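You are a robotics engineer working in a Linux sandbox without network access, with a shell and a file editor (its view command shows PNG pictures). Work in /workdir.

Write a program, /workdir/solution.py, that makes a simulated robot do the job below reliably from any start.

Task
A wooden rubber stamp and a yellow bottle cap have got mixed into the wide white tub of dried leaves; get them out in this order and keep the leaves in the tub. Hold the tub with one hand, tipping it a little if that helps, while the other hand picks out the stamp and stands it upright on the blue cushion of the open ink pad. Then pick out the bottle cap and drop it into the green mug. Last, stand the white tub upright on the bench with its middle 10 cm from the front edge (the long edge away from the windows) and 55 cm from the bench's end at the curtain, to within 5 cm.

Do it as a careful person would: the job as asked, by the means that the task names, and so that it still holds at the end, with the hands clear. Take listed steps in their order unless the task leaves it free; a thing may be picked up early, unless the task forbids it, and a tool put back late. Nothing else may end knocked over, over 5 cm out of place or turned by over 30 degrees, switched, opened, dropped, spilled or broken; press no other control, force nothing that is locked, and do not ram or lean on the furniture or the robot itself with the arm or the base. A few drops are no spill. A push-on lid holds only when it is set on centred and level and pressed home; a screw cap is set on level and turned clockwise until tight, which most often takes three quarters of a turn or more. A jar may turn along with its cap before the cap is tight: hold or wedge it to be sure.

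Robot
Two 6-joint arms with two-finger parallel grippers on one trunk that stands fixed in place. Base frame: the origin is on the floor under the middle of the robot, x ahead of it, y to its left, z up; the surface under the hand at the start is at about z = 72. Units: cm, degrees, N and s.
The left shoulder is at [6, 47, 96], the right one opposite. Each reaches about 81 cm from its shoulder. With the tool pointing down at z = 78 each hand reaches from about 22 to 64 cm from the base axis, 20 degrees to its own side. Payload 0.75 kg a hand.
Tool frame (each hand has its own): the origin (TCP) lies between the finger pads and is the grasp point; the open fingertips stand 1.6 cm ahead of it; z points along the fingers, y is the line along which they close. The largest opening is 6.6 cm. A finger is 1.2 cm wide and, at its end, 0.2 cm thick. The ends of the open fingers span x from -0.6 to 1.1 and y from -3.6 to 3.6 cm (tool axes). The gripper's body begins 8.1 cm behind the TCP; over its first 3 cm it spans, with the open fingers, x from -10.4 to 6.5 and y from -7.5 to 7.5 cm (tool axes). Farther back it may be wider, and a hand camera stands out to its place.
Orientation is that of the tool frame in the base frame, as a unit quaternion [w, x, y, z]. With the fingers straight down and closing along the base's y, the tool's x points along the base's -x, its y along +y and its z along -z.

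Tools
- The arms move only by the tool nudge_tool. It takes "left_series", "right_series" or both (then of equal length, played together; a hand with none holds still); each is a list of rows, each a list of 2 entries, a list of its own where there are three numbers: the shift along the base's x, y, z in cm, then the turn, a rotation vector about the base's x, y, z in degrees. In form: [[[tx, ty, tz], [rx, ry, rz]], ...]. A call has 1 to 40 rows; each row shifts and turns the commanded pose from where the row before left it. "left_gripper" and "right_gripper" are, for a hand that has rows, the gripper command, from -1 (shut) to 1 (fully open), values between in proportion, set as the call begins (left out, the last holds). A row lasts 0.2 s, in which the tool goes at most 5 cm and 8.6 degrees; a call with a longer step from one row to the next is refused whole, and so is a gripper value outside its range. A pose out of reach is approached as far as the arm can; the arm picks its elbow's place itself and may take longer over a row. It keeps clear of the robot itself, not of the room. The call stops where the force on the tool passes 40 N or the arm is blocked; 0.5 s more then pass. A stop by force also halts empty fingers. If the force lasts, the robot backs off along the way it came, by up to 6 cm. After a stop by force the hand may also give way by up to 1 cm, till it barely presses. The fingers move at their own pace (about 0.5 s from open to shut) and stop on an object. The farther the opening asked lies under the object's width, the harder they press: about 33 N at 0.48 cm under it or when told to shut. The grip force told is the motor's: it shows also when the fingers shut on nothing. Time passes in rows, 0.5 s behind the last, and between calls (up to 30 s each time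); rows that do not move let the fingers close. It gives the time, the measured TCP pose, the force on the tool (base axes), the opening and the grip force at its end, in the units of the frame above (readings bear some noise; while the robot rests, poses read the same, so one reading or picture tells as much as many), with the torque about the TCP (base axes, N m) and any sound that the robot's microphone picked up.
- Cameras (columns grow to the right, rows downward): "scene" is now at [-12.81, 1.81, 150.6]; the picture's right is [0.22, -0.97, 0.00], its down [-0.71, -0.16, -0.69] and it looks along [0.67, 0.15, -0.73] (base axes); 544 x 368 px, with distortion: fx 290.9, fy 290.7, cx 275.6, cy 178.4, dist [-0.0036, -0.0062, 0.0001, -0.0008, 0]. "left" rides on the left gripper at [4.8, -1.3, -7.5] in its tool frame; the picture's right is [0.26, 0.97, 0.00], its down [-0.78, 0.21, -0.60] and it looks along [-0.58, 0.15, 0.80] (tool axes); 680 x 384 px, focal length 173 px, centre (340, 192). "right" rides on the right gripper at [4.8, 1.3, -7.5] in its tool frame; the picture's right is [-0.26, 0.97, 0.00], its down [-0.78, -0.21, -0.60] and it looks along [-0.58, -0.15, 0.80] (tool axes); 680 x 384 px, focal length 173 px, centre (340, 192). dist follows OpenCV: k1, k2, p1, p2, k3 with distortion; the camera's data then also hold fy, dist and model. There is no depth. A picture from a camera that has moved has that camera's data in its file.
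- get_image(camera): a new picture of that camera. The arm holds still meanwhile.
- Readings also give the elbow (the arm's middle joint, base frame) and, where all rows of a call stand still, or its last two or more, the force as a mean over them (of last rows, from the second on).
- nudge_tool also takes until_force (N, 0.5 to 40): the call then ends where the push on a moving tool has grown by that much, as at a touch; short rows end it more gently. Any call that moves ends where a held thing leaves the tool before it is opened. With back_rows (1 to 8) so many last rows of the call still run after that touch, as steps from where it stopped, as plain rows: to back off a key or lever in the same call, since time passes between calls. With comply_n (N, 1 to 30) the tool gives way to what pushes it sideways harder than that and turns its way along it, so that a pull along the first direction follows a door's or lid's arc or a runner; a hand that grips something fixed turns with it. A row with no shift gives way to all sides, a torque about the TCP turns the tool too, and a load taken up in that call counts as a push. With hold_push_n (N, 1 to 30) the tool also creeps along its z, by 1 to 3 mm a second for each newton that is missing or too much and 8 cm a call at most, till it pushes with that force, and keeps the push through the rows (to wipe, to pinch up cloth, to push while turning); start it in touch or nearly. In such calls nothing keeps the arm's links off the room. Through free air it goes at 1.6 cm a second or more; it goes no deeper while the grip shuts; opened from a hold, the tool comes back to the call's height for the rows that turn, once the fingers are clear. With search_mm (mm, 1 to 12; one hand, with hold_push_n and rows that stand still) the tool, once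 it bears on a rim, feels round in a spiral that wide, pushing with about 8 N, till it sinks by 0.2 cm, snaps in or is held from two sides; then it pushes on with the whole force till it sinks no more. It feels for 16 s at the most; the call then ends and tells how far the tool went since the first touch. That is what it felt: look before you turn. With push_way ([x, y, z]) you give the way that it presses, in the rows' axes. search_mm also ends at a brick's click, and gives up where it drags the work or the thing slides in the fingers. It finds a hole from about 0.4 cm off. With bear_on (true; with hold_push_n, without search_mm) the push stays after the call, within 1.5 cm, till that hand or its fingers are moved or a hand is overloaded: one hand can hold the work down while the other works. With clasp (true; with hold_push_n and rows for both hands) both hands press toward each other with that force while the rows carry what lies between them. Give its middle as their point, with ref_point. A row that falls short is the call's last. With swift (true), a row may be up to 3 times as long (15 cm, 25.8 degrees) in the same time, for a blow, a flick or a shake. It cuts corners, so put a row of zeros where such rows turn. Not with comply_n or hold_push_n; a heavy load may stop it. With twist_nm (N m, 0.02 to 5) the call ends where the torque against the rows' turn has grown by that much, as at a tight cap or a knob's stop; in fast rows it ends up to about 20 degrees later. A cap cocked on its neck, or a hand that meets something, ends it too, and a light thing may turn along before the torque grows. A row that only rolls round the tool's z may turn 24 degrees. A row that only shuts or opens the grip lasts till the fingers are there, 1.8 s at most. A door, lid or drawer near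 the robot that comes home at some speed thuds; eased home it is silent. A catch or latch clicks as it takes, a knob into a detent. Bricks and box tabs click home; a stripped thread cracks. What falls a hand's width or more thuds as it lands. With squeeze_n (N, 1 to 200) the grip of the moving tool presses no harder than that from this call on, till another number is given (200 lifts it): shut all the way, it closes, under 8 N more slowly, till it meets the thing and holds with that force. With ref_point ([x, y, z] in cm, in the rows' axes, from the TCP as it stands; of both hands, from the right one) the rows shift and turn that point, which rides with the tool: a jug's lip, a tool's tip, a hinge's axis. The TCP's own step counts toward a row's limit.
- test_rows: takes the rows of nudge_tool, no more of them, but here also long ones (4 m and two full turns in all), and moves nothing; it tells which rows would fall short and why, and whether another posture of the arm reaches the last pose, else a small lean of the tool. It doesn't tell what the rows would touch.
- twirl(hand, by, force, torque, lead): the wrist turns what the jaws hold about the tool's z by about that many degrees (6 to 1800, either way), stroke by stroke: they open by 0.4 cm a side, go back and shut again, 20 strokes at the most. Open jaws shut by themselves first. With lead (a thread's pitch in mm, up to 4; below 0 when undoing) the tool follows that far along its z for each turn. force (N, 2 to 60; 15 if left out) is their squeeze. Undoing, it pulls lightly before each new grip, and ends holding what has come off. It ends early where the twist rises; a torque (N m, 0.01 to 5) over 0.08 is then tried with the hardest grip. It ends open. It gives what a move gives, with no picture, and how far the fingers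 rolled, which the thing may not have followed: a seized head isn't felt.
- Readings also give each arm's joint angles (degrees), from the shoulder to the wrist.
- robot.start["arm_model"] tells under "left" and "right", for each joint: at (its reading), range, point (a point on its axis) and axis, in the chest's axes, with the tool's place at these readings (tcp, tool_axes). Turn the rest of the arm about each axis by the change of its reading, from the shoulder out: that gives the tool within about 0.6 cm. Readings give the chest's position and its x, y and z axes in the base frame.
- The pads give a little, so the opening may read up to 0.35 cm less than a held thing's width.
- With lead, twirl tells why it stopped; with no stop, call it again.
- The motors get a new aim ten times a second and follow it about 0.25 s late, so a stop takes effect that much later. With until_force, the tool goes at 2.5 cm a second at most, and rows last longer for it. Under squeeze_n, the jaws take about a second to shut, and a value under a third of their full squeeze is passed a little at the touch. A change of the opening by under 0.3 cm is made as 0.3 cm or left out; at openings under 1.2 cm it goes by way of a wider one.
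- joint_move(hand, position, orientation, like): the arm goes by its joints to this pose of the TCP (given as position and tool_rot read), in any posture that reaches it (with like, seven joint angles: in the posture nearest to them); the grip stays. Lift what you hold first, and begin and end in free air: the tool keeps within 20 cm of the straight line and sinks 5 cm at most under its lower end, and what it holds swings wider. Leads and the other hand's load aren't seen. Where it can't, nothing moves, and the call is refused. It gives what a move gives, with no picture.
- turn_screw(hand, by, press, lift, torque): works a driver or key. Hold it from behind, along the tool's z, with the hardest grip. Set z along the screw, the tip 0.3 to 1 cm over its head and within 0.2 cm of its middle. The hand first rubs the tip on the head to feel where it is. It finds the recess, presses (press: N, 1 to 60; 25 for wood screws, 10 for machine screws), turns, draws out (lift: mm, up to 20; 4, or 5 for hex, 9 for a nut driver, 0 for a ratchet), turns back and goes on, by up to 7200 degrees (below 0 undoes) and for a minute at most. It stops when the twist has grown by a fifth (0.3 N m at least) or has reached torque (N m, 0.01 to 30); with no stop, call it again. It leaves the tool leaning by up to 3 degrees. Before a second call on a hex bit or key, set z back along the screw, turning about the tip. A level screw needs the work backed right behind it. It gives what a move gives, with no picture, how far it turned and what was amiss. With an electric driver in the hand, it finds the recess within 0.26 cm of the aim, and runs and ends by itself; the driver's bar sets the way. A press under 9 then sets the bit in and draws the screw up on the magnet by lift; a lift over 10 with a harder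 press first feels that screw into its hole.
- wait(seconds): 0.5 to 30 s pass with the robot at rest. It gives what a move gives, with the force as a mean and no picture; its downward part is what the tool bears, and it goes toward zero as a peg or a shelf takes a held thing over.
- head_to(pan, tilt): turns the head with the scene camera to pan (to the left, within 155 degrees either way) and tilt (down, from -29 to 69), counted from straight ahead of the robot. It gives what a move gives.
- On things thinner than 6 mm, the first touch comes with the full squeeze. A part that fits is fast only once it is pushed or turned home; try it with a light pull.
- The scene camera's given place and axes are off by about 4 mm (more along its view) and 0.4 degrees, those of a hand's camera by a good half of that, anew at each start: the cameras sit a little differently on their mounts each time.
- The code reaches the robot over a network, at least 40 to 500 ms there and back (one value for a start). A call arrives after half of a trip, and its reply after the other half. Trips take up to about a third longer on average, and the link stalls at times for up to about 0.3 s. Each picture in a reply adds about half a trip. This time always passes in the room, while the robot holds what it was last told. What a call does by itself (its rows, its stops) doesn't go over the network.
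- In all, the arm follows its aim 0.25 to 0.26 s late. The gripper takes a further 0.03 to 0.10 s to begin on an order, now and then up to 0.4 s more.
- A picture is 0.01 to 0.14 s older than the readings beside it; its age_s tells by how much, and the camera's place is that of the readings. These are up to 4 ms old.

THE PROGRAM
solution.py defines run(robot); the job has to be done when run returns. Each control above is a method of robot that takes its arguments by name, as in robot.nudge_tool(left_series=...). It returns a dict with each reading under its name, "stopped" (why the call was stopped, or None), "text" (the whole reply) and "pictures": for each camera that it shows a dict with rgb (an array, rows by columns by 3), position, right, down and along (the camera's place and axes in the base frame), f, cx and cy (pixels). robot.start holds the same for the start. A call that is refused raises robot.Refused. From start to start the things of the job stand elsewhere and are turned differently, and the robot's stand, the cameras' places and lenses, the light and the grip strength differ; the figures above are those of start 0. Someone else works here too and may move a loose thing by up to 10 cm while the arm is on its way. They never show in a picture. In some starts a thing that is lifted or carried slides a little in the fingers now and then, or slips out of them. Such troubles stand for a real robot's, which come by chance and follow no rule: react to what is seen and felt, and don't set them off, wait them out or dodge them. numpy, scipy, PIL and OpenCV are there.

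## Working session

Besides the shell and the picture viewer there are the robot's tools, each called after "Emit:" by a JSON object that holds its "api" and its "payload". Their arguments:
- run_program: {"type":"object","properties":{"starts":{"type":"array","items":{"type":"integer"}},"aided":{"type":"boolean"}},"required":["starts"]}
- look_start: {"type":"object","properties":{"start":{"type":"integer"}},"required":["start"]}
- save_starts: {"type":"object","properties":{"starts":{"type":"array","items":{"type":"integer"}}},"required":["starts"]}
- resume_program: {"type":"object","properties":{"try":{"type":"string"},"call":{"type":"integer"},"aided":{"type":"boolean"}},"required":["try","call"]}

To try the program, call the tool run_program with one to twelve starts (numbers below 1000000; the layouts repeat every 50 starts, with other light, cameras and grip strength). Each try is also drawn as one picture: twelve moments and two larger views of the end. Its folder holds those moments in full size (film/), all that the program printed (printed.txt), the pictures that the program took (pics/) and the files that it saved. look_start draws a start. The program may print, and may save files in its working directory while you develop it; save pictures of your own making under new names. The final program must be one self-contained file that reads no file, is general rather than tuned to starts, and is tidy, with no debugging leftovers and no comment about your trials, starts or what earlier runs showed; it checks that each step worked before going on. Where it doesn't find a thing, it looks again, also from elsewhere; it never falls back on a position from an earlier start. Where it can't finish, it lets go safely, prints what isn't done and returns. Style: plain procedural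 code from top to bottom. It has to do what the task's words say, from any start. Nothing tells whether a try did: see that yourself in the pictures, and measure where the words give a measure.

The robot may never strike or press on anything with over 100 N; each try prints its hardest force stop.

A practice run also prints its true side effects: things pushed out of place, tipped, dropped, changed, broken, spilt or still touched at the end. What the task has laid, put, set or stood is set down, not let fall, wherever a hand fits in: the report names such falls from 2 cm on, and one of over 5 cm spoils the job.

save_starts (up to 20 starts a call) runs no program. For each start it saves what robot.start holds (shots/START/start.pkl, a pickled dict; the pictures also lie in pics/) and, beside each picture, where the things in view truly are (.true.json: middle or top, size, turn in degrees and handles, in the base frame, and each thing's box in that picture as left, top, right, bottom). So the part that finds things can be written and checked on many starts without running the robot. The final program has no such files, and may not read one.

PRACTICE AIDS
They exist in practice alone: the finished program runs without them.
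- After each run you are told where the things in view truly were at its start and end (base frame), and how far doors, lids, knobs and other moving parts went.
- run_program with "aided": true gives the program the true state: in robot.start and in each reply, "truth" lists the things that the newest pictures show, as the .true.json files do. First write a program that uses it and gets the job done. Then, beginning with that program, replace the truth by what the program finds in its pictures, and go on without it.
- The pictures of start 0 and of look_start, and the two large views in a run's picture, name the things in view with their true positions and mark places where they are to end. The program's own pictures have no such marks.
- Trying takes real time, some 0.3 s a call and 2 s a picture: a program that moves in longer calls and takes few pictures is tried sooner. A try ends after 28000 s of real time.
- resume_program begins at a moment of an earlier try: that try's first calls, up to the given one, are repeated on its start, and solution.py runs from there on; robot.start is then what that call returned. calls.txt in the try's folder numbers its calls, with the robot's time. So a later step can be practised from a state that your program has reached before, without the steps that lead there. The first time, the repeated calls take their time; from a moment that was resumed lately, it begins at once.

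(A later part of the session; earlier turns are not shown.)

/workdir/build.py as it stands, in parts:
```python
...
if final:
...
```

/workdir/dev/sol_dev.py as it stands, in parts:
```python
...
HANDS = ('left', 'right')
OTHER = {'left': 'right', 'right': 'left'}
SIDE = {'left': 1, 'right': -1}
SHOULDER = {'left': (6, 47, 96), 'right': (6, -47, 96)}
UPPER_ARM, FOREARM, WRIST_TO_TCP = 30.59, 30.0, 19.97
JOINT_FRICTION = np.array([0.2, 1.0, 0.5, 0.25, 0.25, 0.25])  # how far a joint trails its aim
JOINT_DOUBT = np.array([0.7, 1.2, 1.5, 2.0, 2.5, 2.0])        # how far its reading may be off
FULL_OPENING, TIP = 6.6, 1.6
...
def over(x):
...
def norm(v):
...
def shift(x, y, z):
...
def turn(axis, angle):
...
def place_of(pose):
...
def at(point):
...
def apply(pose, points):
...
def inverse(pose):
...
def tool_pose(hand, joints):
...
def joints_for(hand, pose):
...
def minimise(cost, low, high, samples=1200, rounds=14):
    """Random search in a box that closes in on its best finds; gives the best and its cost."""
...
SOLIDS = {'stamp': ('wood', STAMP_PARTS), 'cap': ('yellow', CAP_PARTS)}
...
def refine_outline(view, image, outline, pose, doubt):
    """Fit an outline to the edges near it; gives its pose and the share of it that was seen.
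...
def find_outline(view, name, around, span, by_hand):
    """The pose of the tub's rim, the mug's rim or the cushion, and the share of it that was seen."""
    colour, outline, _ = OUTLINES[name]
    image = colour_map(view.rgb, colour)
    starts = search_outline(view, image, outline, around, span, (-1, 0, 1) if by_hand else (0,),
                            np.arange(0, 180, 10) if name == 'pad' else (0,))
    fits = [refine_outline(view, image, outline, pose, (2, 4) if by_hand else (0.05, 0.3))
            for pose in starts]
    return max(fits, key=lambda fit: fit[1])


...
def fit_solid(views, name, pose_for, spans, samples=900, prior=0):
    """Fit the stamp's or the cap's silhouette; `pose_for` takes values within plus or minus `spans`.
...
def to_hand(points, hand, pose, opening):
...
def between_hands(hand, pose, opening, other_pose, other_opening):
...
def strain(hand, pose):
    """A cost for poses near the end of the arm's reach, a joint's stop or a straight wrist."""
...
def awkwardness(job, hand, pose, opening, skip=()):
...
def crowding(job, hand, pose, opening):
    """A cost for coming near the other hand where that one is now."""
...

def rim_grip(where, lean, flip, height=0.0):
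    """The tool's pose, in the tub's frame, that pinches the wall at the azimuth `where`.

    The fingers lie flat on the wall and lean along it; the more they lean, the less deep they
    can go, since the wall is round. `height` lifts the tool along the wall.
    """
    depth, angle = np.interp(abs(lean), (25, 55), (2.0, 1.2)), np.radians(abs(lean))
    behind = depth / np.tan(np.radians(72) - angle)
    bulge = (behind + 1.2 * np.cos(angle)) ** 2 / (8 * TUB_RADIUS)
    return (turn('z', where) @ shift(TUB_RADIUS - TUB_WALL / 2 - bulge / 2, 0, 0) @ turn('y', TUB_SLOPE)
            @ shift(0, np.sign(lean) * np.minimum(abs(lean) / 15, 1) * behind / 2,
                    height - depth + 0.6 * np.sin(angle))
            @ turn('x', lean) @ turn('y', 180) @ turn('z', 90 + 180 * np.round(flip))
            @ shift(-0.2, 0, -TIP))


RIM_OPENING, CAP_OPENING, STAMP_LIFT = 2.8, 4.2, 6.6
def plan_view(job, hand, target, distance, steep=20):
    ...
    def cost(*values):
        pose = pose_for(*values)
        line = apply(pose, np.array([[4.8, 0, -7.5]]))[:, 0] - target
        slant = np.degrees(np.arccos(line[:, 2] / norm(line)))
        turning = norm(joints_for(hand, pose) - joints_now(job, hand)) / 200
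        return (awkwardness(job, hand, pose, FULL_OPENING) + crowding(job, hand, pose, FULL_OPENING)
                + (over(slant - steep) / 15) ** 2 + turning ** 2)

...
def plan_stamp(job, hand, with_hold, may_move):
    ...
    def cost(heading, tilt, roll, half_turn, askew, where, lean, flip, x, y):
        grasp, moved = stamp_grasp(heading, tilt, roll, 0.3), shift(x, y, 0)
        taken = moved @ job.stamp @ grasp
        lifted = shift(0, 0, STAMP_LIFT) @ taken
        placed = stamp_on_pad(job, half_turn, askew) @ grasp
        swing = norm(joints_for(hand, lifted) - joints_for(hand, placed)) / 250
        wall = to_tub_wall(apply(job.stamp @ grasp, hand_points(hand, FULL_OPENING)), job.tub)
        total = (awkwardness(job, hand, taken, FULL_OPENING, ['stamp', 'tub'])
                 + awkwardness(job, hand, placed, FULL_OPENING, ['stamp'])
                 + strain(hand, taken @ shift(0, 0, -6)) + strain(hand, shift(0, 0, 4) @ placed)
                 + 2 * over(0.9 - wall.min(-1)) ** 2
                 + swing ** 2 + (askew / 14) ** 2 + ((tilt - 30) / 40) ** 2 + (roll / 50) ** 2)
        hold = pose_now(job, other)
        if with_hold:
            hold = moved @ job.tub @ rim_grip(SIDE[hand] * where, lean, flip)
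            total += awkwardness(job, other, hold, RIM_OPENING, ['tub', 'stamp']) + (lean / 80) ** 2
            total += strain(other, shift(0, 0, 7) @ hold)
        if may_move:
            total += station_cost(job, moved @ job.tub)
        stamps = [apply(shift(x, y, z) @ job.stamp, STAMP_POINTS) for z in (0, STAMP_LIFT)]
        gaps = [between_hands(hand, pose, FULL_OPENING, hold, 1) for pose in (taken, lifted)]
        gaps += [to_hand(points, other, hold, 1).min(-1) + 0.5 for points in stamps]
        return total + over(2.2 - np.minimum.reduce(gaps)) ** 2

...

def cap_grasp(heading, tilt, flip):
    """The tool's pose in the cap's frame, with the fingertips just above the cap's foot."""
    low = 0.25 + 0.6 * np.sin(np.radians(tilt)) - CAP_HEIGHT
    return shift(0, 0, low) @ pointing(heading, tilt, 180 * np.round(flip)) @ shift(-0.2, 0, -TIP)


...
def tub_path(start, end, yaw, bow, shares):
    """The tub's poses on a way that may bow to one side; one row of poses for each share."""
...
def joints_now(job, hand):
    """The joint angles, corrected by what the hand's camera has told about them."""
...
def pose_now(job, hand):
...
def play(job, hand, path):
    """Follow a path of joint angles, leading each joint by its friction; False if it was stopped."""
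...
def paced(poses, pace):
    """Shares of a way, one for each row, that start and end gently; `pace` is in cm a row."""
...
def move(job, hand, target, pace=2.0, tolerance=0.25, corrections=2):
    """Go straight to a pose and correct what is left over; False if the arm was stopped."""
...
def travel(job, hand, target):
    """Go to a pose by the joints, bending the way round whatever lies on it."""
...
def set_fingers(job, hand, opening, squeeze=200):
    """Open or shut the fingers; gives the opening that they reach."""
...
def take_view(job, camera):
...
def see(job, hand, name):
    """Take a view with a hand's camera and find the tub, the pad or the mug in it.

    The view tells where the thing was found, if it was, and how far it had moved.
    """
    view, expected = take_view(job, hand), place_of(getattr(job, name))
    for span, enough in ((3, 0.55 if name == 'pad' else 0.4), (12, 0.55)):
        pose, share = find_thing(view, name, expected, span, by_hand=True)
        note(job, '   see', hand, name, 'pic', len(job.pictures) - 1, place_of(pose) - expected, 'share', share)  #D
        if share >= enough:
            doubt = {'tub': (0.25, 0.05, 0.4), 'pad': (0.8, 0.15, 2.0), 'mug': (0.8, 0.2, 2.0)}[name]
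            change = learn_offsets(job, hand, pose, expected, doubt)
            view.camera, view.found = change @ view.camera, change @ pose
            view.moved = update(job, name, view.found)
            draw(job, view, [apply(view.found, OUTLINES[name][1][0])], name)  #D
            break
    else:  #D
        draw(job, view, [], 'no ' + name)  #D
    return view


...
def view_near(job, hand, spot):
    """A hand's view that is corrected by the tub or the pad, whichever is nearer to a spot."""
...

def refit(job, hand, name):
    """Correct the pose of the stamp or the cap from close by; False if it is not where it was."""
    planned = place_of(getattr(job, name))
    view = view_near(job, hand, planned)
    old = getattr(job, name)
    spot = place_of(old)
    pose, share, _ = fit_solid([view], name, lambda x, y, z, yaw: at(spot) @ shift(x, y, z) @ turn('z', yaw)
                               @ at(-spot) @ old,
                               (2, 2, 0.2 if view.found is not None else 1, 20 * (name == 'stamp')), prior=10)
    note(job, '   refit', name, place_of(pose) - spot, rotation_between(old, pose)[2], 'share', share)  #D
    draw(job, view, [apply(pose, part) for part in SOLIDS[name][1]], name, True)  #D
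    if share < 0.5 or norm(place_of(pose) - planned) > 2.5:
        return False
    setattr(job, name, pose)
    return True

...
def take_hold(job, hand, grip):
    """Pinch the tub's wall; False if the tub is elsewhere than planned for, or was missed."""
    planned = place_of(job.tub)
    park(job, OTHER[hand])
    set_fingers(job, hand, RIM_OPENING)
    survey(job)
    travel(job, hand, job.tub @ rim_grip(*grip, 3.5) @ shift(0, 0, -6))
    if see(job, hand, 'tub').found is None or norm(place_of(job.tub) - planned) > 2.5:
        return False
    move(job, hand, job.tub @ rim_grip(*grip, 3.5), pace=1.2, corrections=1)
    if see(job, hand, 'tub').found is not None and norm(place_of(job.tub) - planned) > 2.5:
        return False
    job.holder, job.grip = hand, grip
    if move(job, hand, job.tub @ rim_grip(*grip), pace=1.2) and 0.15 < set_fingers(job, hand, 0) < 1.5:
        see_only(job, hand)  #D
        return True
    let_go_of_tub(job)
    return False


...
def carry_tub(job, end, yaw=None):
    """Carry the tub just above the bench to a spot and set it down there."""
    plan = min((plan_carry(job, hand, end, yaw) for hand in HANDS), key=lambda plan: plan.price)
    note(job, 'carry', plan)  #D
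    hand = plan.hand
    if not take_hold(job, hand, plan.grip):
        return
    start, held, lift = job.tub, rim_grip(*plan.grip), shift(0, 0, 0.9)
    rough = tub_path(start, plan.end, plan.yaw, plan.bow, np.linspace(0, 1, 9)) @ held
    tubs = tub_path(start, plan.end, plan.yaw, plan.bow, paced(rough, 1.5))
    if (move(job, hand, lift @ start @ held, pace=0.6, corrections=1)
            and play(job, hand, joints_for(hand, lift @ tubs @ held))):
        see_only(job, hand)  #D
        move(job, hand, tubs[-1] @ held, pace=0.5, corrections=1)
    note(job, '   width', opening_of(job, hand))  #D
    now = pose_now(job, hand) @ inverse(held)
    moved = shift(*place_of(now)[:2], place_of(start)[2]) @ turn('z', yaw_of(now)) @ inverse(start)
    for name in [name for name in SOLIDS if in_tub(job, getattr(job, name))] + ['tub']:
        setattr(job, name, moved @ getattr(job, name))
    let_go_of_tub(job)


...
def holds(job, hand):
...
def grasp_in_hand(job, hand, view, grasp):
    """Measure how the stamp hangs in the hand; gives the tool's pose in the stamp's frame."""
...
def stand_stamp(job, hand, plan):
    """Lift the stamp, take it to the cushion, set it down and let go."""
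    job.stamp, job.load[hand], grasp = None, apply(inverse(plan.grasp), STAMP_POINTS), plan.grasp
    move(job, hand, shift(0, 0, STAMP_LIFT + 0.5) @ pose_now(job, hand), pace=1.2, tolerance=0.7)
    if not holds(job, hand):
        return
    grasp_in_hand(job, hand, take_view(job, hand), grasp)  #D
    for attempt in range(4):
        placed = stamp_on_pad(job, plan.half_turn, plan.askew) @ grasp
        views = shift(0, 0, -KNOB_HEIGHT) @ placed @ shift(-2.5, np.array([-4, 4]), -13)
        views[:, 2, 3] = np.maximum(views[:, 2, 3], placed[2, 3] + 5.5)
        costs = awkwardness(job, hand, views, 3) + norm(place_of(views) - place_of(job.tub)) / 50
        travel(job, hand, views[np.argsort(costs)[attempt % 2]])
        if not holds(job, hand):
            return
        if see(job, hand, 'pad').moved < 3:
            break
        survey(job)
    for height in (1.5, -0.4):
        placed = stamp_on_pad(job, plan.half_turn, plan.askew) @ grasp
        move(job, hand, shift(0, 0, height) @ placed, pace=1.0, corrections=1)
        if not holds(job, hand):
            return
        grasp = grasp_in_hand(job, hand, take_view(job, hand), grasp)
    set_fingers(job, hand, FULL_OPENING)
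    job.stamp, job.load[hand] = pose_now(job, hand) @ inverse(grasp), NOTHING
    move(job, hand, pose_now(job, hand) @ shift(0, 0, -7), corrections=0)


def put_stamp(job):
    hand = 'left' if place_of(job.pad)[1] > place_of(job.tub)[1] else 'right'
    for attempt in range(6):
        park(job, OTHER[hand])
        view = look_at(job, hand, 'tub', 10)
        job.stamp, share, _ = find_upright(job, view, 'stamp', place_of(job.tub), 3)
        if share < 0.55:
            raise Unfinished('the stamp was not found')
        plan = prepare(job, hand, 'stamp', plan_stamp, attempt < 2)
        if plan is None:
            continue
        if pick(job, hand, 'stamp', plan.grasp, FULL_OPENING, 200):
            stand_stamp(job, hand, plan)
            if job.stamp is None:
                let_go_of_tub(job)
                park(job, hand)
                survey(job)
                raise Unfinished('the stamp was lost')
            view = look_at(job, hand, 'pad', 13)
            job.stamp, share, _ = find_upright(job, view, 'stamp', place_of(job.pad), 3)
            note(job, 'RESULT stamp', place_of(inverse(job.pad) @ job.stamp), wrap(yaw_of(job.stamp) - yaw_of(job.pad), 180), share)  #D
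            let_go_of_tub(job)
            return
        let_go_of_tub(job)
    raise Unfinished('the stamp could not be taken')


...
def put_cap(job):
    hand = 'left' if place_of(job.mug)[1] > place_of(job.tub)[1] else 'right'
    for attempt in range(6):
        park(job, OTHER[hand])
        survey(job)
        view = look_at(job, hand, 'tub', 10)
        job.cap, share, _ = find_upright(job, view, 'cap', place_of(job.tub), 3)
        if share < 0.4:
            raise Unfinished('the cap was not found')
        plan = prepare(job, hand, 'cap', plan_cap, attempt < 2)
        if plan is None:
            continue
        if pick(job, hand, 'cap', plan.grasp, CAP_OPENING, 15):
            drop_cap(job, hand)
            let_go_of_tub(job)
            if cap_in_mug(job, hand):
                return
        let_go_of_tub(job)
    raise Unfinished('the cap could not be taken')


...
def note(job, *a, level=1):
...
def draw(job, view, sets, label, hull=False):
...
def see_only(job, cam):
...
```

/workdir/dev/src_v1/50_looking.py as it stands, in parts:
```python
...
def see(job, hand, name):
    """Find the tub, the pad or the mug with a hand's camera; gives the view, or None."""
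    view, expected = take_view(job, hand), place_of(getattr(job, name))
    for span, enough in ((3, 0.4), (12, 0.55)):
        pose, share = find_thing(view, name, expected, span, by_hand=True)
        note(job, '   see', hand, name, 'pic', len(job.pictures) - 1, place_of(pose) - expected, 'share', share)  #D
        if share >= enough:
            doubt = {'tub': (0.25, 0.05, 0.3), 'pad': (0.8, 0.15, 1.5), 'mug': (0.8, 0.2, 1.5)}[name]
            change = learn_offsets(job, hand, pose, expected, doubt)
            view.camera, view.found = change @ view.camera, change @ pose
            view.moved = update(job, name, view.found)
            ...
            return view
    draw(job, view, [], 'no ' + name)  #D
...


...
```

View /tmp/m.png

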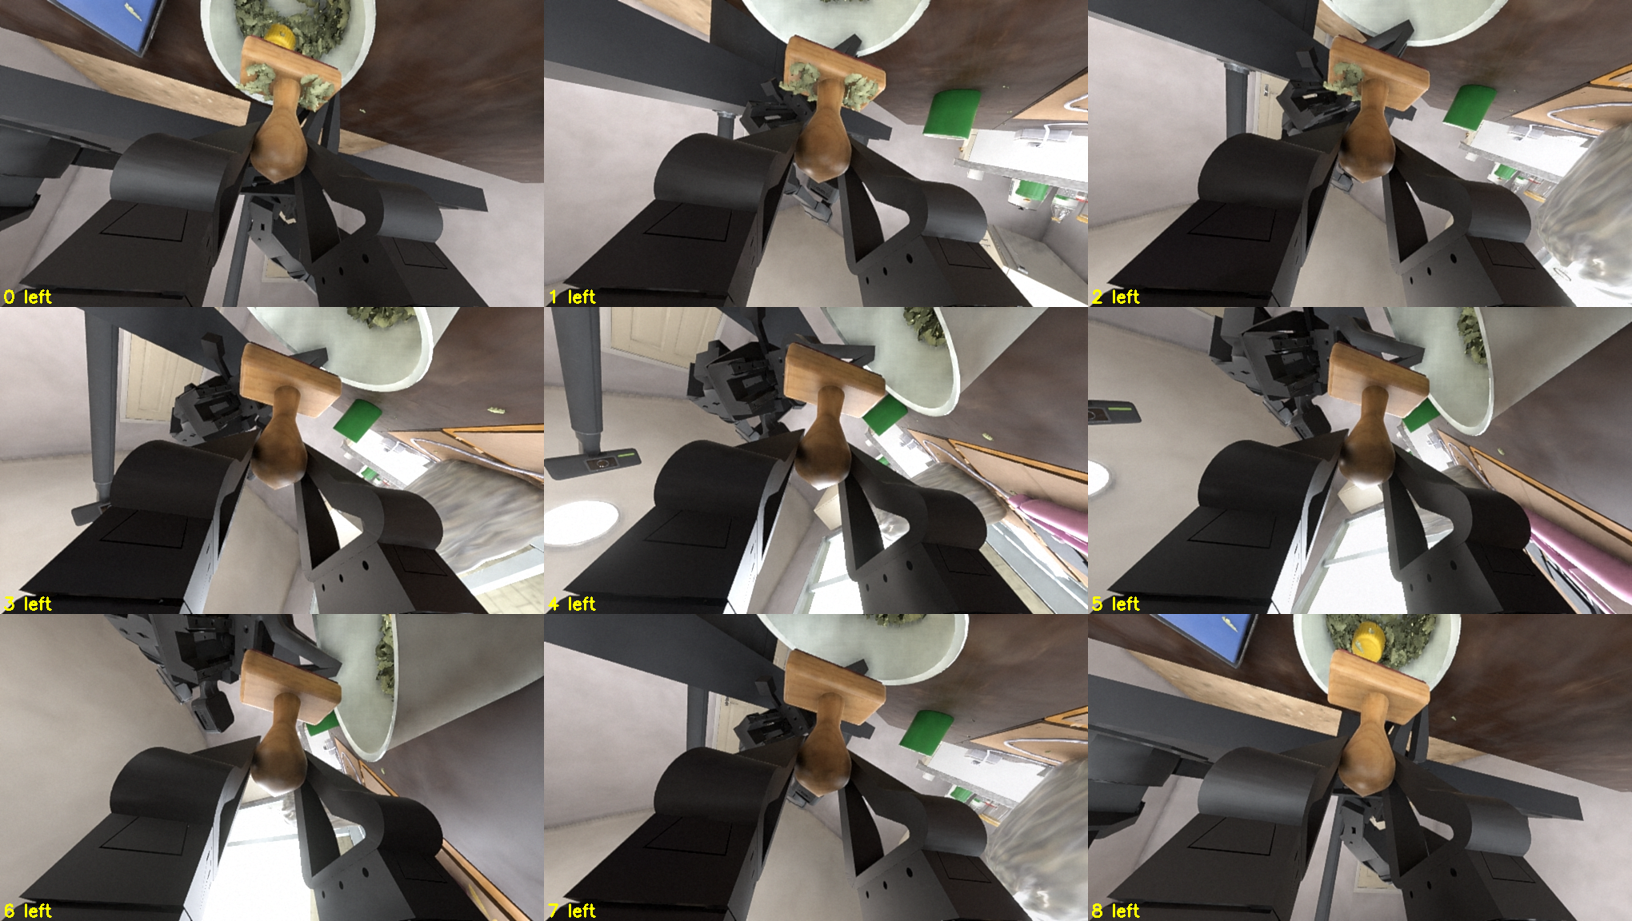

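```bash
cd /workdir && cat > dev/fric.py <<'E'
import sys,pickle,glob; sys.path.insert(0,'/workdir/dev')
from sol_dev import *
np.set_printoptions(precision=2,suppress=True,linewidth=200)
for c,d in enumerate(sorted(glob.glob('/workdir/runs/'+sys.argv[1]+'*'))[:4]):
    M=pickle.load(open(d+'/log.pkl','rb'))['moves']
    for hand in HANDS:
        prev=None;R=[]
        for h,cmd,meas,plan,l0,l1,n in M:
            if h!=hand: continue
            if prev is not None:
                P=tool_pose(h,meas); mid=place_of(P)-SHOULDER[h]-14*P[:3,2]
                r=np.hypot(*mid[:2]); re=r-UPPER_ARM*np.sin(np.radians(meas[1]))
                R.append(np.r_[r,re,meas-prev,cmd-meas,l1,n])
            prev=meas
        R=np.array(R); out=''
        for j in range(6):
            m=(abs(R[:,2+j])>0.3)&(abs(R[:,14+j])>0.9)&(R[:,2+j]*R[:,14+j]>0)&(R[:,20]<12)
            s=np.sign(R[m,14+j]); x=(R[m,1]/25 if j==2 else R[m,0]/50)-1
            A=np.column_stack([s*0+1,s]+([x,s*x] if j in(1,2) else []))
            co=np.linalg.lstsq(A,R[m,8+j],rcond=None)[0]
            out+=' | %d n%d %s sd %.2f'%(j,m.sum(),co,np.std(A@co-R[m,8+j]))
        print(d[-7:],hand,out)
        if c==0 and hand=='left':
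            for r in R[:45]: print('   r %.0f n %d'%(r[0],r[20]),'d',r[2:5],'e',r[8:14])
E
python dev/fric.py 015
```

```text
_start1 left  | 0 n13 [-0.4   0.13] sd 0.34 | 1 n14 [-0.92  1.39 -2.59  0.89] sd 0.47 | 2 n19 [ 0.92  0.46 -0.32  0.32] sd 0.74 | 3 n17 [-0.8   0.18] sd 1.46 | 4 n17 [-2.43 -0.11] sd 0.66 | 5 n17 [0.69 0.07] sd 1.28
   r 57 n 23 d [-42.76  61.95 -65.44] e [-0.66  0.46 -0.32  1.19 -1.1  -0.42]
   r 57 n 2 d [-0.18  0.27 -1.89] e [-0.78 -1.82  0.96  1.53 -1.99 -1.09]
   r 56 n 12 d [-3.41 -2.8  11.66] e [-0.49 -2.83  1.89  1.62 -3.11 -1.34]
   r 56 n 2 d [-0.43 -1.09  0.8 ] e [-0.54 -2.71  1.78  2.21 -2.96 -2.22]
   r 28 n 26 d [ 42.23 -58.2   52.14] e [-0.48 -0.8   1.23  1.02 -1.12 -1.25]
   r 28 n 3 d [ 2.94 -0.28  4.04] e [-0.72 -0.62  1.09  1.15 -1.65 -0.97]
   r 50 n 19 d [-37.61  45.49 -34.75] e [-0.76  1.11 -1.13  1.29 -0.7  -1.12]
   r 50 n 2 d [-0.4   0.08 -0.51] e [-0.69 -1.   -0.6   1.21 -0.64 -1.  ]
   r 28 n 19 d [ 37.4  -45.59  33.82] e [-0.59 -0.91  1.36  1.39 -1.22 -1.31]
   r 28 n 2 d [ 0.71 -0.06  1.39] e [-0.72  1.19  1.07  1.28 -1.69 -1.68]
   r 50 n 23 d [-26.38  51.39 -35.66] e [-0.58  0.1   0.75 -0.48 -2.92  1.01]
   r 49 n 5 d [-1.79  2.    4.37] e [-0.59  0.41  1.02 -0.17 -2.89  0.23]
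   r 49 n 2 d [-0.11 -0.03  0.1 ] e [-0.44 -1.57  0.71 -0.11 -2.75  0.29]
   r 50 n 6 d [-2.62  4.44 -2.33] e [-0.45  0.43  0.3  -1.   -2.79  1.24]
   r 50 n 9 d [ 0.04 -6.23 -2.22] e [-0.49 -2.79  0.73  0.32 -2.37 -0.14]
   r 50 n 2 d [-0.15 -1.03 -0.06] e [-0.48 -2.75  1.75 -0.07 -2.77  0.42]
   r 52 n 13 d [ 16.25  10.79 -21.81] e [ 0.45 -0.34  1.22 -0.38 -2.28  0.67]
   r 52 n 2 d [-0.11  0.02  0.72] e [ 0.06 -2.35  2.24 -0.4  -3.21  0.39]
   r 57 n 12 d [ -7.06  13.71 -25.82] e [-0.1  -1.74  3.84 -0.51 -3.88  0.89]
   r 50 n 12 d [  0.69 -13.55  38.15] e [ 0.27 -2.8   1.8  -0.62 -2.85  0.84]
   r 50 n 2 d [-0.01 -0.28 -0.58] e [ 0.11 -3.    1.37 -0.7  -2.83  0.65]
   r 51 n 6 d [ 1.73  5.25 -5.8 ] e [ 0.33  0.51  0.38 -0.85 -2.1   1.04]
   r 51 n 3 d [-0.11  1.12 -1.33] e [ 0.13  1.09  0.55 -0.19 -2.64  0.88]
   r 55 n 6 d [  2.5    6.07 -21.16] e [ 0.33 -0.98  2.29 -0.52 -3.07  0.68]
   r 50 n 9 d [-12.35 -19.45  27.68] e [-0.07 -0.65  1.98 -0.28 -3.29  0.08]
   r 29 n 36 d [ 28.14 -51.97  43.63] e [-0.73 -0.84  1.28  1.23 -1.73 -1.69]
   r 48 n 25 d [-29.57  48.22 -19.41] e [-0.73  0.77 -0.17 -2.86 -2.33  2.55]
   r 48 n 2 d [-0.12 -0.01  0.06] e [-0.77 -1.22  0.76 -2.67 -2.29  2.28]
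   r 48 n 2 d [-0.2  -0.42  0.03] e [-0.6  -1.86  0.82 -2.61 -2.07  2.37]
   r 51 n 8 d [-4.42  7.82 -8.98] e [-0.73  0.68 -0.36 -2.66 -2.22  1.97]
   r 51 n 2 d [-0.02  0.46 -0.31] e [-0.69  0.71 -0.28 -2.49 -1.81  2.03]
   r 52 n 5 d [ 0.37  5.61 -2.97] e [-0.24  0.74 -0.55 -2.53 -1.91  2.47]
   r 51 n 5 d [-0.82 -8.35  4.22] e [-0.64 -1.88  0.47 -2.13 -1.36  2.03]
   r 28 n 23 d [ 34.31 -55.74  26.92] e [-0.68 -0.56  1.1   1.38 -1.28 -1.46]
   r 28 n 2 d [1.29 0.41 1.49] e [-0.64  1.03  1.38  0.89 -1.87 -1.09]
_start1 right  | 0 n20 [-0.1   0.03] sd 0.29 | 1 n32 [-0.51  1.23 -1.83  0.7 ] sd 0.35 | 2 n31 [-0.88  0.41  3.67  1.49] sd 0.67 | 3 n31 [0.3  0.23] sd 0.74 | 4 n35 [0.07 0.18] sd 0.96 | 5 n29 [-0.55  0.15] sd 0.63
_start2 left  | 0 n17 [-0.06  0.15] sd 0.38 | 1 n34 [-0.74  1.2  -2.4   0.67] sd 0.53 | 2 n31 [ 0.12  0.56 -1.44  0.66] sd 1.00 | 3 n29 [-1.21  0.43] sd 1.14 | 4 n33 [-1.13  0.04] sd 1.20 | 5 n27 [ 1.67 -0.03] sd 0.75
_start2 right  | 0 n13 [-0.23  0.22] sd 0.50 | 1 n22 [-0.24  1.39 -0.52  1.07] sd 0.29 | 2 n23 [-0.7   0.71 -2.63  3.42] sd 0.63 | 3 n21 [0.99 0.28] sd 1.30 | 4 n23 [0.02 0.45] sd 0.75 | 5 n20 [-1.39  0.35] sd 1.36
_start3 left  | 0 n11 [-0.18  0.15] sd 0.21 | 1 n17 [-1.16  1.28 -2.9   0.23] sd 0.53 | 2 n17 [ 0.54  0.83  0.96 -0.94] sd 1.11 | 3 n16 [ 0.35 -0.06] sd 0.90 | 4 n14 [-1.68 -0.01] sd 1.06 | 5 n17 [-0.42 -0.07] sd 0.71
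_start3 right  | 0 n17 [-0.07  0.25] sd 0.33 | 1 n29 [-0.34  1.26 -1.54  1.18] sd 0.54 | 2 n29 [-0.48  0.3   6.67  1.71] sd 0.85 | 3 n28 [0.   0.07] sd 1.09 | 4 n31 [-0.39  0.31] sd 1.20 | 5 n30 [-0.26  0.41] sd 1.10
```

```bash
cd /workdir && cat > dev/ed.py <<'E'
import glob
def sub(old, new):
    hits=[f for f in glob.glob('/workdir/src/*.py') if old in open(f).read()]
    assert len(hits)==1, (hits, old)
    s=open(hits[0]).read(); assert s.count(old)==1,('twice',old)
    s=s.replace(old,new); open(hits[0],'w').write(s)
def func(name, new):
    """replace a whole top-level function"""
    import re
    hits=[f for f in glob.glob('/workdir/src/*.py') if '\ndef '+name+'(' in open(f).read()]
    assert len(hits)==1,(hits,name)
    s=open(hits[0]).read(); a=s.index('\ndef '+name+'(')+1
    m=re.search(r'\n\n\n(?=\S)',s[a:]); b=a+m.start()+1 if m else len(s)
    if new: s=s[:a]+new.strip('\n')+'\n'+s[b:]
    else: s=s[:a]+s[b+2:]
    open(hits[0],'w').write(s)
def before(name, new):
    sub('\ndef '+name+'(', '\n'+new.strip('\n')+'\n\n\ndef '+name+'(')
E
python - <<'E'
import sys; sys.path.insert(0,'dev')
from ed import *
sub('[0.2, 1.0, 0.5, 0.25, 0.25, 0.25])  #','[0.2, 1.3, 0.55, 0.2, 0.2, 0.2])   #')
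sub('''    fits = [refine_outline(view, image, outline, pose, (2, 4) if by_hand else (0.05, 0.3))
            for pose in starts]
    return max(fits, key=lambda fit: fit[1])''','''    doubt = (0.05, 0.3) if not by_hand else (0.6, 2) if name == 'pad' else (2, 4)
    return max((refine_outline(view, image, outline, pose, doubt) for pose in starts), key=lambda fit: fit[1])''')
sub("((3, 0.55 if name == 'pad' else 0.4), (12, 0.55))","((3, 0.4), (12, 0.55))")
func('refit','''
def refit(job, hand, name):
    """Correct the place of the stamp or the cap from close by; False if it is not where it was."""
    planned = place_of(getattr(job, name))
    view = view_near(job, hand, planned)
    old = getattr(job, name)
    pose, share, _ = fit_solid([view], name, lambda x, y, z: shift(x, y, z) @ old,
                               (2.5, 2.5, 0.2 if view.found is not None else 1), prior=10)
    note(job, '   refit', name, place_of(pose) - place_of(old), 'share', share)  #D
    draw(job, view, [apply(pose, part) for part in SOLIDS[name][1]], name, True)  #D
    if share < 0.45 or norm(place_of(pose) - planned) > 3.5:
        return False
    setattr(job, name, pose)
    return True
''')
sub('''    if move(job, hand, job.tub @ rim_grip(*grip), pace=1.2) and 0.15 < set_fingers(job, hand, 0) < 1.5:
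        see_only(job, hand)  #D
        return True
''','''    if move(job, hand, job.tub @ rim_grip(*grip), pace=1.2):
        note(job, '   pinch', grip, 'off', place_of(inverse(job.tub @ rim_grip(*grip)) @ pose_now(job, hand)))  #D
        set_fingers(job, hand, 0, squeeze=6)
        if 0.12 < set_fingers(job, hand, 0) < 1.5:
            see_only(job, hand)  #D
            return True
''')
before('cap_grasp','''
def plan_tipping(job, hand):
    """Poses that tip the lifted stamp over the tub's middle, so that the leaves slide off its block."""
    tool = pose_now(job, hand)
    block, holder = place_of(tool) - (0, 0, 4.8), pose_now(job, OTHER[hand])

    def poses_for(direction, yaw, up):
        share = np.linspace(0, 1, 5)[:, None]
        return (shift(*place_of(job.tub)[:2], block[2] + up * share) @ turn('z', direction)
                @ turn('y', 48 * share) @ turn('z', yaw * share - direction) @ at(-block) @ tool)

    def cost(direction, yaw, up):
        poses = poses_for(direction, yaw, up)[2::2]
        stamp_gap = to_hand(apply(poses, job.load[hand]), OTHER[hand], holder, 1).min(-1)
        return ((awkwardness(job, hand, poses, 2.6) + crowding(job, hand, poses, 2.6)
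                 + over(1.5 - stamp_gap) ** 2).sum(0) + (yaw / 90) ** 2 + (up / 4) ** 2)

    best, price = minimise(cost, (-180, -80, 0), (180, 80, 3), 600)
    note(job, '   tipping', best, price)  #D
    return poses_for(*best[:, None])[:, 0]
''')
sub('''    grasp_in_hand(job, hand, take_view(job, hand), grasp)  #D
''','''    if job.holder is not None:
        poses = plan_tipping(job, hand)
        sweep(job, hand, poses)
        job.state = job.robot.wait(seconds=0.7)
        see_only(job, hand)  #D
        sweep(job, hand, poses[::-1])
        if not holds(job, hand):
            return
''')
before('travel','''
def sweep(job, hand, poses, pace=1.5):
    """Go through a row of poses without a halt."""
    joints = np.vstack([joints_now(job, hand), joints_for(hand, poses[1:])])
    shares, marks = paced(poses, pace), np.linspace(0, 1, len(poses))
    return play(job, hand, np.column_stack([np.interp(shares, marks, joint) for joint in joints.T]))
''')
sub('np.array([-4, 4]), -13)','np.array([-8, 8]), -12)')
sub('''    rough = tub_path(start, plan.end, plan.yaw, plan.bow, np.linspace(0, 1, 9)) @ held
    tubs = tub_path(start, plan.end, plan.yaw, plan.bow, paced(rough, 1.5))
    if (move(job, hand, lift @ start @ held, pace=0.6, corrections=1)
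            and play(job, hand, joints_for(hand, lift @ tubs @ held))):
''','''    tubs = tub_path(start, plan.end, plan.yaw, plan.bow, np.linspace(0, 1, 13))
    if move(job, hand, lift @ start @ held, pace=0.6, corrections=1) and sweep(job, hand, lift @ tubs @ held):
''')
# re-plan with the other hand where it really is
sub('''        if with_hold:
            hold = tub @ rim_grip(side + where, lean, hold_flip)
            total += awkwardness(job, other, hold, RIM_OPENING, ['tub'])
            total += 3 * over(1.1 - between_hands(hand, taken, CAP_OPENING, hold, 0.9)) ** 2
''','''        if with_hold:
            hold = tub @ rim_grip(side + where, lean, hold_flip)
            total += awkwardness(job, other, hold, RIM_OPENING, ['tub'])
        else:
            hold = pose_now(job, other)
            total += turning(job, hand, taken)
        total += 3 * over(1.1 - between_hands(hand, taken, CAP_OPENING, hold, 0.9)) ** 2
''')
sub('''        hold = pose_now(job, other)
        if with_hold:
            hold = moved @ job.tub @ rim_grip(SIDE[hand] * where, lean, flip)
            total += awkwardness(job, other, hold, RIM_OPENING, ['tub', 'stamp']) + (lean / 80) ** 2
            total += strain(other, shift(0, 0, 7) @ hold)
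''','''        if with_hold:
            hold = moved @ job.tub @ rim_grip(SIDE[hand] * where, lean, flip)
            total += awkwardness(job, other, hold, RIM_OPENING, ['tub', 'stamp']) + (lean / 80) ** 2
            total += strain(other, shift(0, 0, 7) @ hold)
        else:
            hold = pose_now(job, other)
            total += turning(job, hand, taken)
''')
before('rim_grip','''
def turning(job, hand, pose):
    """A cost for the way that the joints have to go."""
    return (norm(joints_for(hand, pose) - joints_now(job, hand)) / 200) ** 2
''')
sub('''        turning = norm(joints_for(hand, pose) - joints_now(job, hand)) / 200
''','')
sub("(over(slant - steep) / 15) ** 2 + turning ** 2)","(over(slant - steep) / 15) ** 2 + turning(job, hand, pose))")
func('pick','''
def pick(job, hand, name, planner, plan, opening, squeeze):
    """Go to the stamp or the cap along the fingers, correcting by sight, and grip it.

    The grasp is planned anew after the first look. Gives that plan, or None if nothing was gripped.
    """
    set_fingers(job, hand, opening)
    travel(job, hand, getattr(job, name) @ plan.grasp @ shift(0, 0, -8))
    if not refit(job, hand, name):
        return None
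    plan = planner(job, hand, False, False)
    note(job, 'replan', name, plan.price, plan.best)  #D
    travel(job, hand, getattr(job, name) @ plan.grasp @ shift(0, 0, -4.5))
    if refit(job, hand, name) and move(job, hand, getattr(job, name) @ plan.grasp, pace=1.0):
        note(job, '   gap', between_hands(hand, pose_now(job, hand), opening, pose_now(job, OTHER[hand]), 0.9), 'off', place_of(inverse(getattr(job, name) @ plan.grasp) @ pose_now(job, hand)))  #D
        see_only(job, hand)  #D
        if set_fingers(job, hand, 0, squeeze) > 1:
            return plan
        set_fingers(job, hand, opening)
    move(job, hand, pose_now(job, hand) @ shift(0, 0, -7), corrections=0)
    return None
''')
sub('''        if pick(job, hand, 'stamp', plan.grasp, FULL_OPENING, 200):
''','''        plan = pick(job, hand, 'stamp', plan_stamp, plan, FULL_OPENING, 200)
        if plan is not None:
''')
sub("if pick(job, hand, 'cap', plan.grasp, CAP_OPENING, 15):","if pick(job, hand, 'cap', plan_cap, plan, CAP_OPENING, 15) is not None:")
E
python build.py
cat > dev/brief.py <<'E'
import sys,glob,re
pat=sys.argv[2] if len(sys.argv)>2 else 'RESULT|STOP|LOST|plan|carry|gap|in hand|tipping|width'
for d in sorted(glob.glob('/workdir/runs/'+sys.argv[1]+'*'),key=lambda d:int(d.split('start')[1].split('_')[0])):
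    print('==',d[14:],open(d+'/printed.txt').read().strip().replace('\n',' | ')[-200:])
    for l in open(d+'/log.txt'):
        if re.search(pat,l): print(re.sub(r' +',' ',l.rstrip())[:130])
E
```

```text
lines 1356
unused: []
```

Emit:
{"api": "run_program", "payload": {"starts": [4,5,6,7,8,9]}}

```text
start 4: the program ran to its end; ended at 349 s after 165 calls; force stops 0; side effects: none; picture: runs/017_start4/film.png
truly, at the start (base frame, cm): leaf tub middle [39.6, 1.1, 74.8], turned -90.0 degrees; rubber stamp middle [40.6, 1.3, 76.3], turned -89.0 degrees; pad top [33.1, 16.2, 73.4], turned -92.0 degrees; lid middle [37.3, 1.0, 73.0], turned -90.0 degrees; mug middle [40.5, -19.9, 76.7], turned -137.0 degrees; packing bench top [53.5, -11.0, 72.0], turned -90.0 degrees; leaf sack middle [67.7, -25.7, 90.8], turned -90.0 degrees; ink pad middle [36.7, 16.1, 72.8], turned -92.0 degrees; crimping iron jaw middle [55.1, 5.7, 73.5], turned to 16.0 degrees (shut 16.0, open 0.0); crimping iron cord middle [60.2, -39.0, 72.9]; mini crimping iron middle [58.2, 3.8, 73.5], turned 93.0 degrees; scale lid middle [65.8, -2.7, 73.9], turned to 180.0 degrees (shut 0.0, open 180.0)
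truly, at the end (base frame, cm): leaf tub middle [36.6, -1.5, 74.8], turned 64.0 degrees; rubber stamp middle [33.1, 15.6, 77.3], turned -91.0 degrees; pad top [33.1, 16.2, 73.4], turned -92.0 degrees; mug middle [40.5, -19.9, 76.7], turned -137.0 degrees; packing bench top [53.5, -11.0, 72.0], turned -90.0 degrees; crimping iron jaw middle [55.1, 5.7, 73.5], turned to 16.0 degrees (shut 16.0, open 0.0); mini crimping iron middle [58.2, 3.8, 73.5], turned 93.0 degrees; ink pad middle [36.7, 16.1, 72.8], turned -92.0 degrees; dried leaf middle [52.4, 12.6, 72.4], turned 45.0 degrees; dried leaf middle [53.6, 13.8, 72.4], turned 8.0 degrees; scale lid middle [65.8, -2.7, 73.9], turned to 180.0 degrees (shut 0.0, open 180.0); pocket scale middle [66.4, 3.3, 73.2], turned -96.0 degrees; unsealed tea bag middle [54.9, 21.3, 72.5], its own corners [[57.1, 25.3, 72.6], [51.7, 24.6, 72.6], [52.7, 17.6, 72.5], [58.1, 18.4, 72.5]], 100% lying open; leaf sack middle [67.7, -25.7, 90.8], turned -90.0 degrees; crimping iron cord middle [60.2, -39.0, 72.9]; plastic spoon middle [71.9, 17.6, 73.0], turned 71.0 degrees
truly, parts that move: crimping iron jaw turns from 16 (shut) to 0 (open) degrees: 16 at the start, 16 to 16 on the way, 16 at the end; scale lid turns from 0 (shut) to 180 (open) degrees: 180 at the start, 180 to 180 on the way, 180 at the end; scale power key slides from 0 (shut) to 2 (open) mm: -0 at the start, -0 to -0 on the way, -0 at the end; scale tare key slides from 0 (shut) to 2 (open) mm: -0 at the start, -0 to -0 on the way, -0 at the end; crimping iron switch slides from 0 (shut) to 7 (open) mm: 7 at the start, 7 to 7 on the way, 7 at the end
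Not done: the cap was not found
time 348.7 pictures 49

start 5: the program ran to its end; ended at 366 s after 181 calls; force stops 0; side effects: none; picture: runs/017_start5/film.png
truly, at the start (base frame, cm): leaf tub middle [39.6, 1.1, 74.8], turned -90.0 degrees; rubber stamp middle [40.6, 1.3, 76.3], turned -89.0 degrees; pad top [40.7, 23.0, 73.4], turned 47.0 degrees; lid middle [37.3, 1.0, 73.0], turned -90.0 degrees; mug middle [38.4, -17.7, 76.7], turned -99.0 degrees; packing bench top [53.5, -11.0, 72.0], turned -90.0 degrees; ink pad middle [38.1, 25.5, 72.8], turned 47.0 degrees; crimping iron jaw middle [55.1, 5.7, 73.5], turned to 16.0 degrees (shut 16.0, open 0.0); leaf sack middle [67.7, -25.7, 90.8], turned -90.0 degrees; mini crimping iron middle [58.2, 3.8, 73.5], turned 93.0 degrees; scale lid middle [65.8, -2.7, 73.9], turned to 180.0 degrees (shut 0.0, open 180.0); unsealed tea bag middle [54.9, 21.3, 72.5], its own corners [[57.1, 25.3, 72.6], [51.7, 24.6, 72.6], [52.7, 17.6, 72.5], [58.1, 18.4, 72.5]], 100% lying open
truly, at the end (base frame, cm): leaf tub middle [28.9, -0.1, 74.8], turned 137.0 degrees; rubber stamp middle [40.8, 22.8, 77.3], turned -129.0 degrees; pad top [40.8, 23.0, 73.4], turned 47.0 degrees; mug middle [38.4, -17.7, 76.7], turned -99.0 degrees; packing bench top [53.5, -11.0, 72.0], turned -90.0 degrees; ink pad middle [38.2, 25.5, 72.8], turned 47.0 degrees; crimping iron cord middle [60.2, -39.0, 72.9]; unsealed tea bag middle [54.9, 21.3, 72.5], its own corners [[57.1, 25.3, 72.6], [51.7, 24.6, 72.6], [52.7, 17.6, 72.5], [58.1, 18.4, 72.5]], 100% lying open; leaf sack middle [67.7, -25.7, 90.8], turned -90.0 degrees
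truly, parts that move: crimping iron jaw turns from 16 (shut) to 0 (open) degrees: 16 at the start, 16 to 16 on the way, 16 at the end; scale lid turns from 0 (shut) to 180 (open) degrees: 180 at the start, 180 to 180 on the way, 180 at the end; scale power key slides from 0 (shut) to 2 (open) mm: -0 at the start, -0 to -0 on the way, -0 at the end; scale tare key slides from 0 (shut) to 2 (open) mm: -0 at the start, -0 to -0 on the way, -0 at the end; crimping iron switch slides from 0 (shut) to 7 (open) mm: 7 at the start, 7 to 7 on the way, 7 at the end
time 365.8 pictures 49

start 6: the program ran to its end; ended at 567 s after 300 calls; force stops 3, the hardest at 40 N; side effects: none; picture: runs/017_start6/film.png
truly, at the start (base frame, cm): leaf tub middle [49.6, -3.9, 74.8], turned -90.0 degrees; rubber stamp middle [50.6, -3.7, 76.3], turned -89.0 degrees; pad top [46.2, 21.1, 73.4], turned 135.0 degrees; lid middle [47.3, -4.0, 73.0], turned -90.0 degrees; mug middle [49.9, -31.0, 76.7], turned 10.0 degrees; packing bench top [63.5, -16.0, 72.0], turned -90.0 degrees; ink pad middle [43.6, 18.6, 72.8], turned 135.0 degrees
truly, at the end (base frame, cm): leaf tub middle [32.3, -2.3, 74.8], turned 163.0 degrees; rubber stamp middle [46.8, 20.9, 77.3], turned -44.0 degrees; pad top [46.2, 21.1, 73.4], turned 135.0 degrees; lid middle [31.6, -4.8, 73.3], turned 125.0 degrees; mug middle [49.9, -31.0, 76.7], turned 10.0 degrees; packing bench top [63.5, -16.0, 72.0], turned -90.0 degrees; ink pad middle [43.6, 18.6, 72.8], turned 135.0 degrees; crimping iron jaw middle [65.1, 0.7, 73.5], turned to 16.0 degrees (shut 16.0, open 0.0); mini crimping iron middle [68.2, -1.2, 73.5], turned 93.0 degrees; unsealed tea bag middle [64.9, 16.3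, 72.5], its own corners [[67.1, 20.3, 72.6], [61.7, 19.6, 72.6], [62.7, 12.6, 72.5], [68.1, 13.4, 72.5]], 100% lying open; scale lid middle [75.8, -7.7, 73.9], turned to 180.0 degrees (shut 0.0, open 180.0); pocket scale middle [76.4, -1.7, 73.2], turned -96.0 degrees
truly, parts that move: crimping iron jaw turns from 16 (shut) to 0 (open) degrees: 16 at the start, 16 to 16 on the way, 16 at the end; scale lid turns from 0 (shut) to 180 (open) degrees: 180 at the start, 180 to 180 on the way, 180 at the end; crimping iron switch slides from 0 (shut) to 7 (open) mm: 7 at the start, 7 to 7 on the way, 7 at the end; scale power key slides from 0 (shut) to 2 (open) mm: -0 at the start, -0 to -0 on the way, -0 at the end; scale tare key slides from 0 (shut) to 2 (open) mm: -0 at the start, -0 to -0 on the way, -0 at the end
Not done: the cap could not be taken
time 566.5 pictures 74

start 7: the program ran to its end; ended at 313 s after 157 calls; force stops 0; side effects: none; picture: runs/017_start7/film.png
truly, at the start (base frame, cm): leaf tub middle [44.6, 1.1, 74.8], turned -90.0 degrees; rubber stamp middle [45.6, 1.3, 76.3], turned -89.0 degrees; pad top [30.2, 23.0, 73.4], turned -15.0 degrees; lid middle [42.3, 1.0, 73.0], turned -90.0 degrees; mug middle [28.4, -15.6, 76.7], turned 76.0 degrees; packing bench top [58.5, -11.0, 72.0], turned -90.0 degrees; ink pad middle [31.1, 26.5, 72.8], turned -15.0 degrees; unsealed tea bag middle [59.9, 21.3, 72.5], its own corners [[62.1, 25.3, 72.6], [56.7, 24.6, 72.6], [57.7, 17.7, 72.5], [63.1, 18.4, 72.5]], 100% lying open; crimping iron jaw middle [60.1, 5.7, 73.5], turned to 16.0 degrees (shut 16.0, open 0.0); mini crimping iron middle [63.2, 3.8, 73.5], turned 93.0 degrees; leaf sack middle [72.7,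 -25.7, 90.8], turned -90.0 degrees
truly, at the end (base frame, cm): leaf tub middle [32.9, 0.0, 74.8], turned 173.0 degrees; rubber stamp middle [29.8, 22.9, 77.3], turned -10.0 degrees; pad top [30.2, 23.0, 73.4], turned -15.0 degrees; lid middle [29.2, -17.6, 73.4], turned -96.0 degrees; mug middle [28.4, -15.6, 76.7], turned 76.0 degrees; packing bench top [58.5, -11.0, 72.0], turned -90.0 degrees; ink pad middle [31.1, 26.5, 72.8], turned -15.0 degrees; crimping iron cord middle [65.3, -39.0, 72.9]; unsealed tea bag middle [59.9, 21.3, 72.5], its own corners [[62.1, 25.3, 72.6], [56.7, 24.6, 72.6], [57.7, 17.7, 72.5], [63.1, 18.4, 72.5]], 100% lying open
truly, parts that move: crimping iron jaw turns from 16 (shut) to 0 (open) degrees: 16 at the start, 16 to 16 on the way, 16 at the end; scale lid turns from 0 (shut) to 180 (open) degrees: 180 at the start, 180 to 180 on the way, 180 at the end; scale power key slides from 0 (shut) to 2 (open) mm: -0 at the start, -0 to -0 on the way, -0 at the end; scale tare key slides from 0 (shut) to 2 (open) mm: -0 at the start, -0 to -0 on the way, -0 at the end; crimping iron switch slides from 0 (shut) to 7 (open) mm: 7 at the start, 7 to 7 on the way, 7 at the end
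time 312.0 pictures 42

start 8: the program ran to its end; ended at 316 s after 174 calls; force stops 0; side effects: none; picture: runs/017_start8/film.png
truly, at the start (base frame, cm): leaf tub middle [44.6, 1.1, 74.8], turned -90.0 degrees; rubber stamp middle [45.6, 1.3, 76.3], turned -89.0 degrees; pad top [36.7, 26.8, 73.4], turned -158.0 degrees; lid middle [42.3, 1.0, 73.0], turned -90.0 degrees; mug middle [48.3, -14.1, 76.7], turned 89.0 degrees; packing bench top [58.5, -11.0, 72.0], turned -90.0 degrees; ink pad middle [38.1, 23.4, 72.8], turned -158.0 degrees; crimping iron jaw middle [60.1, 5.7, 73.5], turned to 16.0 degrees (shut 16.0, open 0.0); mini crimping iron middle [63.2, 3.8, 73.5], turned 93.0 degrees; unsealed tea bag middle [59.9, 21.3, 72.5], its own corners [[62.1, 25.3, 72.6], [56.7, 24.6, 72.6], [57.7, 17.7, 72.5], [63.1, 18.4, 72.5]], 100% lying open; leaf sack middle [72.7, -25.7, 90.8], turned -90.0 degrees
truly, at the end (base frame, cm): leaf tub middle [32.5, -0.6, 74.8], turned -85.0 degrees; rubber stamp middle [36.1, 27.0, 77.3], turned -154.0 degrees; pad top [36.7, 26.8, 73.4], turned -158.0 degrees; mug middle [48.3, -14.1, 76.7], turned 89.0 degrees; packing bench top [58.5, -11.0, 72.0], turned -90.0 degrees; ink pad middle [38.1, 23.4, 72.8], turned -158.0 degrees; crimping iron cord middle [65.3, -39.0, 72.9]; unsealed tea bag middle [59.9, 21.3, 72.5], its own corners [[62.1, 25.3, 72.6], [56.7, 24.6, 72.6], [57.7, 17.7, 72.5], [63.1, 18.4, 72.5]], 100% lying open
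truly, parts that move: crimping iron jaw turns from 16 (shut) to 0 (open) degrees: 16 at the start, 16 to 16 on the way, 16 at the end; scale lid turns from 0 (shut) to 180 (open) degrees: 180 at the start, 180 to 180 on the way, 180 at the end; crimping iron switch slides from 0 (shut) to 7 (open) mm: 7 at the start, 7 to 7 on the way, 7 at the end; scale power key slides from 0 (shut) to 2 (open) mm: -0 at the start, -0 to -0 on the way, -0 at the end; scale tare key slides from 0 (shut) to 2 (open) mm: -0 at the start, -0 to -0 on the way, -0 at the end
time 315.5 pictures 49

start 9: the program ran to its end; ended at 393 s after 209 calls; force stops 0; side effects: none; picture: runs/017_start9/film.png
truly, at the start (base frame, cm): leaf tub middle [44.6, -3.9, 74.8], turned -90.0 degrees; rubber stamp middle [45.6, -3.7, 76.3], turned -89.0 degrees; pad top [33.1, 21.3, 73.4], turned -167.0 degrees; lid middle [42.3, -4.0, 73.0], turned -90.0 degrees; mug middle [47.7, -20.4, 76.7], turned 34.0 degrees; packing bench top [58.5, -16.0, 72.0], turned -90.0 degrees; ink pad middle [33.9, 17.8, 72.8], turned -167.0 degrees; unsealed tea bag middle [59.9, 16.3, 72.5], its own corners [[62.1, 20.3, 72.6], [56.7, 19.6, 72.6], [57.7, 12.7, 72.5], [63.1, 13.4, 72.5]], 100% lying open; crimping iron jaw middle [60.1, 0.7, 73.5], turned to 16.0 degrees (shut 16.0, open 0.0); leaf sack middle [72.7, -30.7, 90.8], turned -90.0 degrees; mini crimping iron middle [63.2, -1.2, 73.5], turned 93.0 degrees
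truly, at the end (base frame, cm): leaf tub middle [32.1, -6.5, 74.8], turned -120.0 degrees; rubber stamp middle [32.7, 21.6, 77.3], turned -165.0 degrees; pad top [33.1, 21.3, 73.4], turned -167.0 degrees; mug middle [47.7, -20.4, 76.7], turned 34.0 degrees; packing bench top [58.5, -16.0, 72.0], turned -90.0 degrees; ink pad middle [33.9, 17.8, 72.8], turned -167.0 degrees; crimping iron cord middle [65.3, -44.0, 72.9]; leaf sack middle [72.7, -30.7, 90.8], turned -90.0 degrees
truly, parts that move: crimping iron jaw turns from 16 (shut) to 0 (open) degrees: 16 at the start, 16 to 16 on the way, 16 at the end; scale lid turns from 0 (shut) to 180 (open) degrees: 180 at the start, 180 to 180 on the way, 180 at the end; scale power key slides from 0 (shut) to 2 (open) mm: -0 at the start, -0 to -0 on the way, -0 at the end; scale tare key slides from 0 (shut) to 2 (open) mm: -0 at the start, -0 to -0 on the way, -0 at the end; crimping iron switch slides from 0 (shut) to 7 (open) mm: 7 at the start, 7 to 7 on the way, 7 at the end
time 392.6 pictures 55
```

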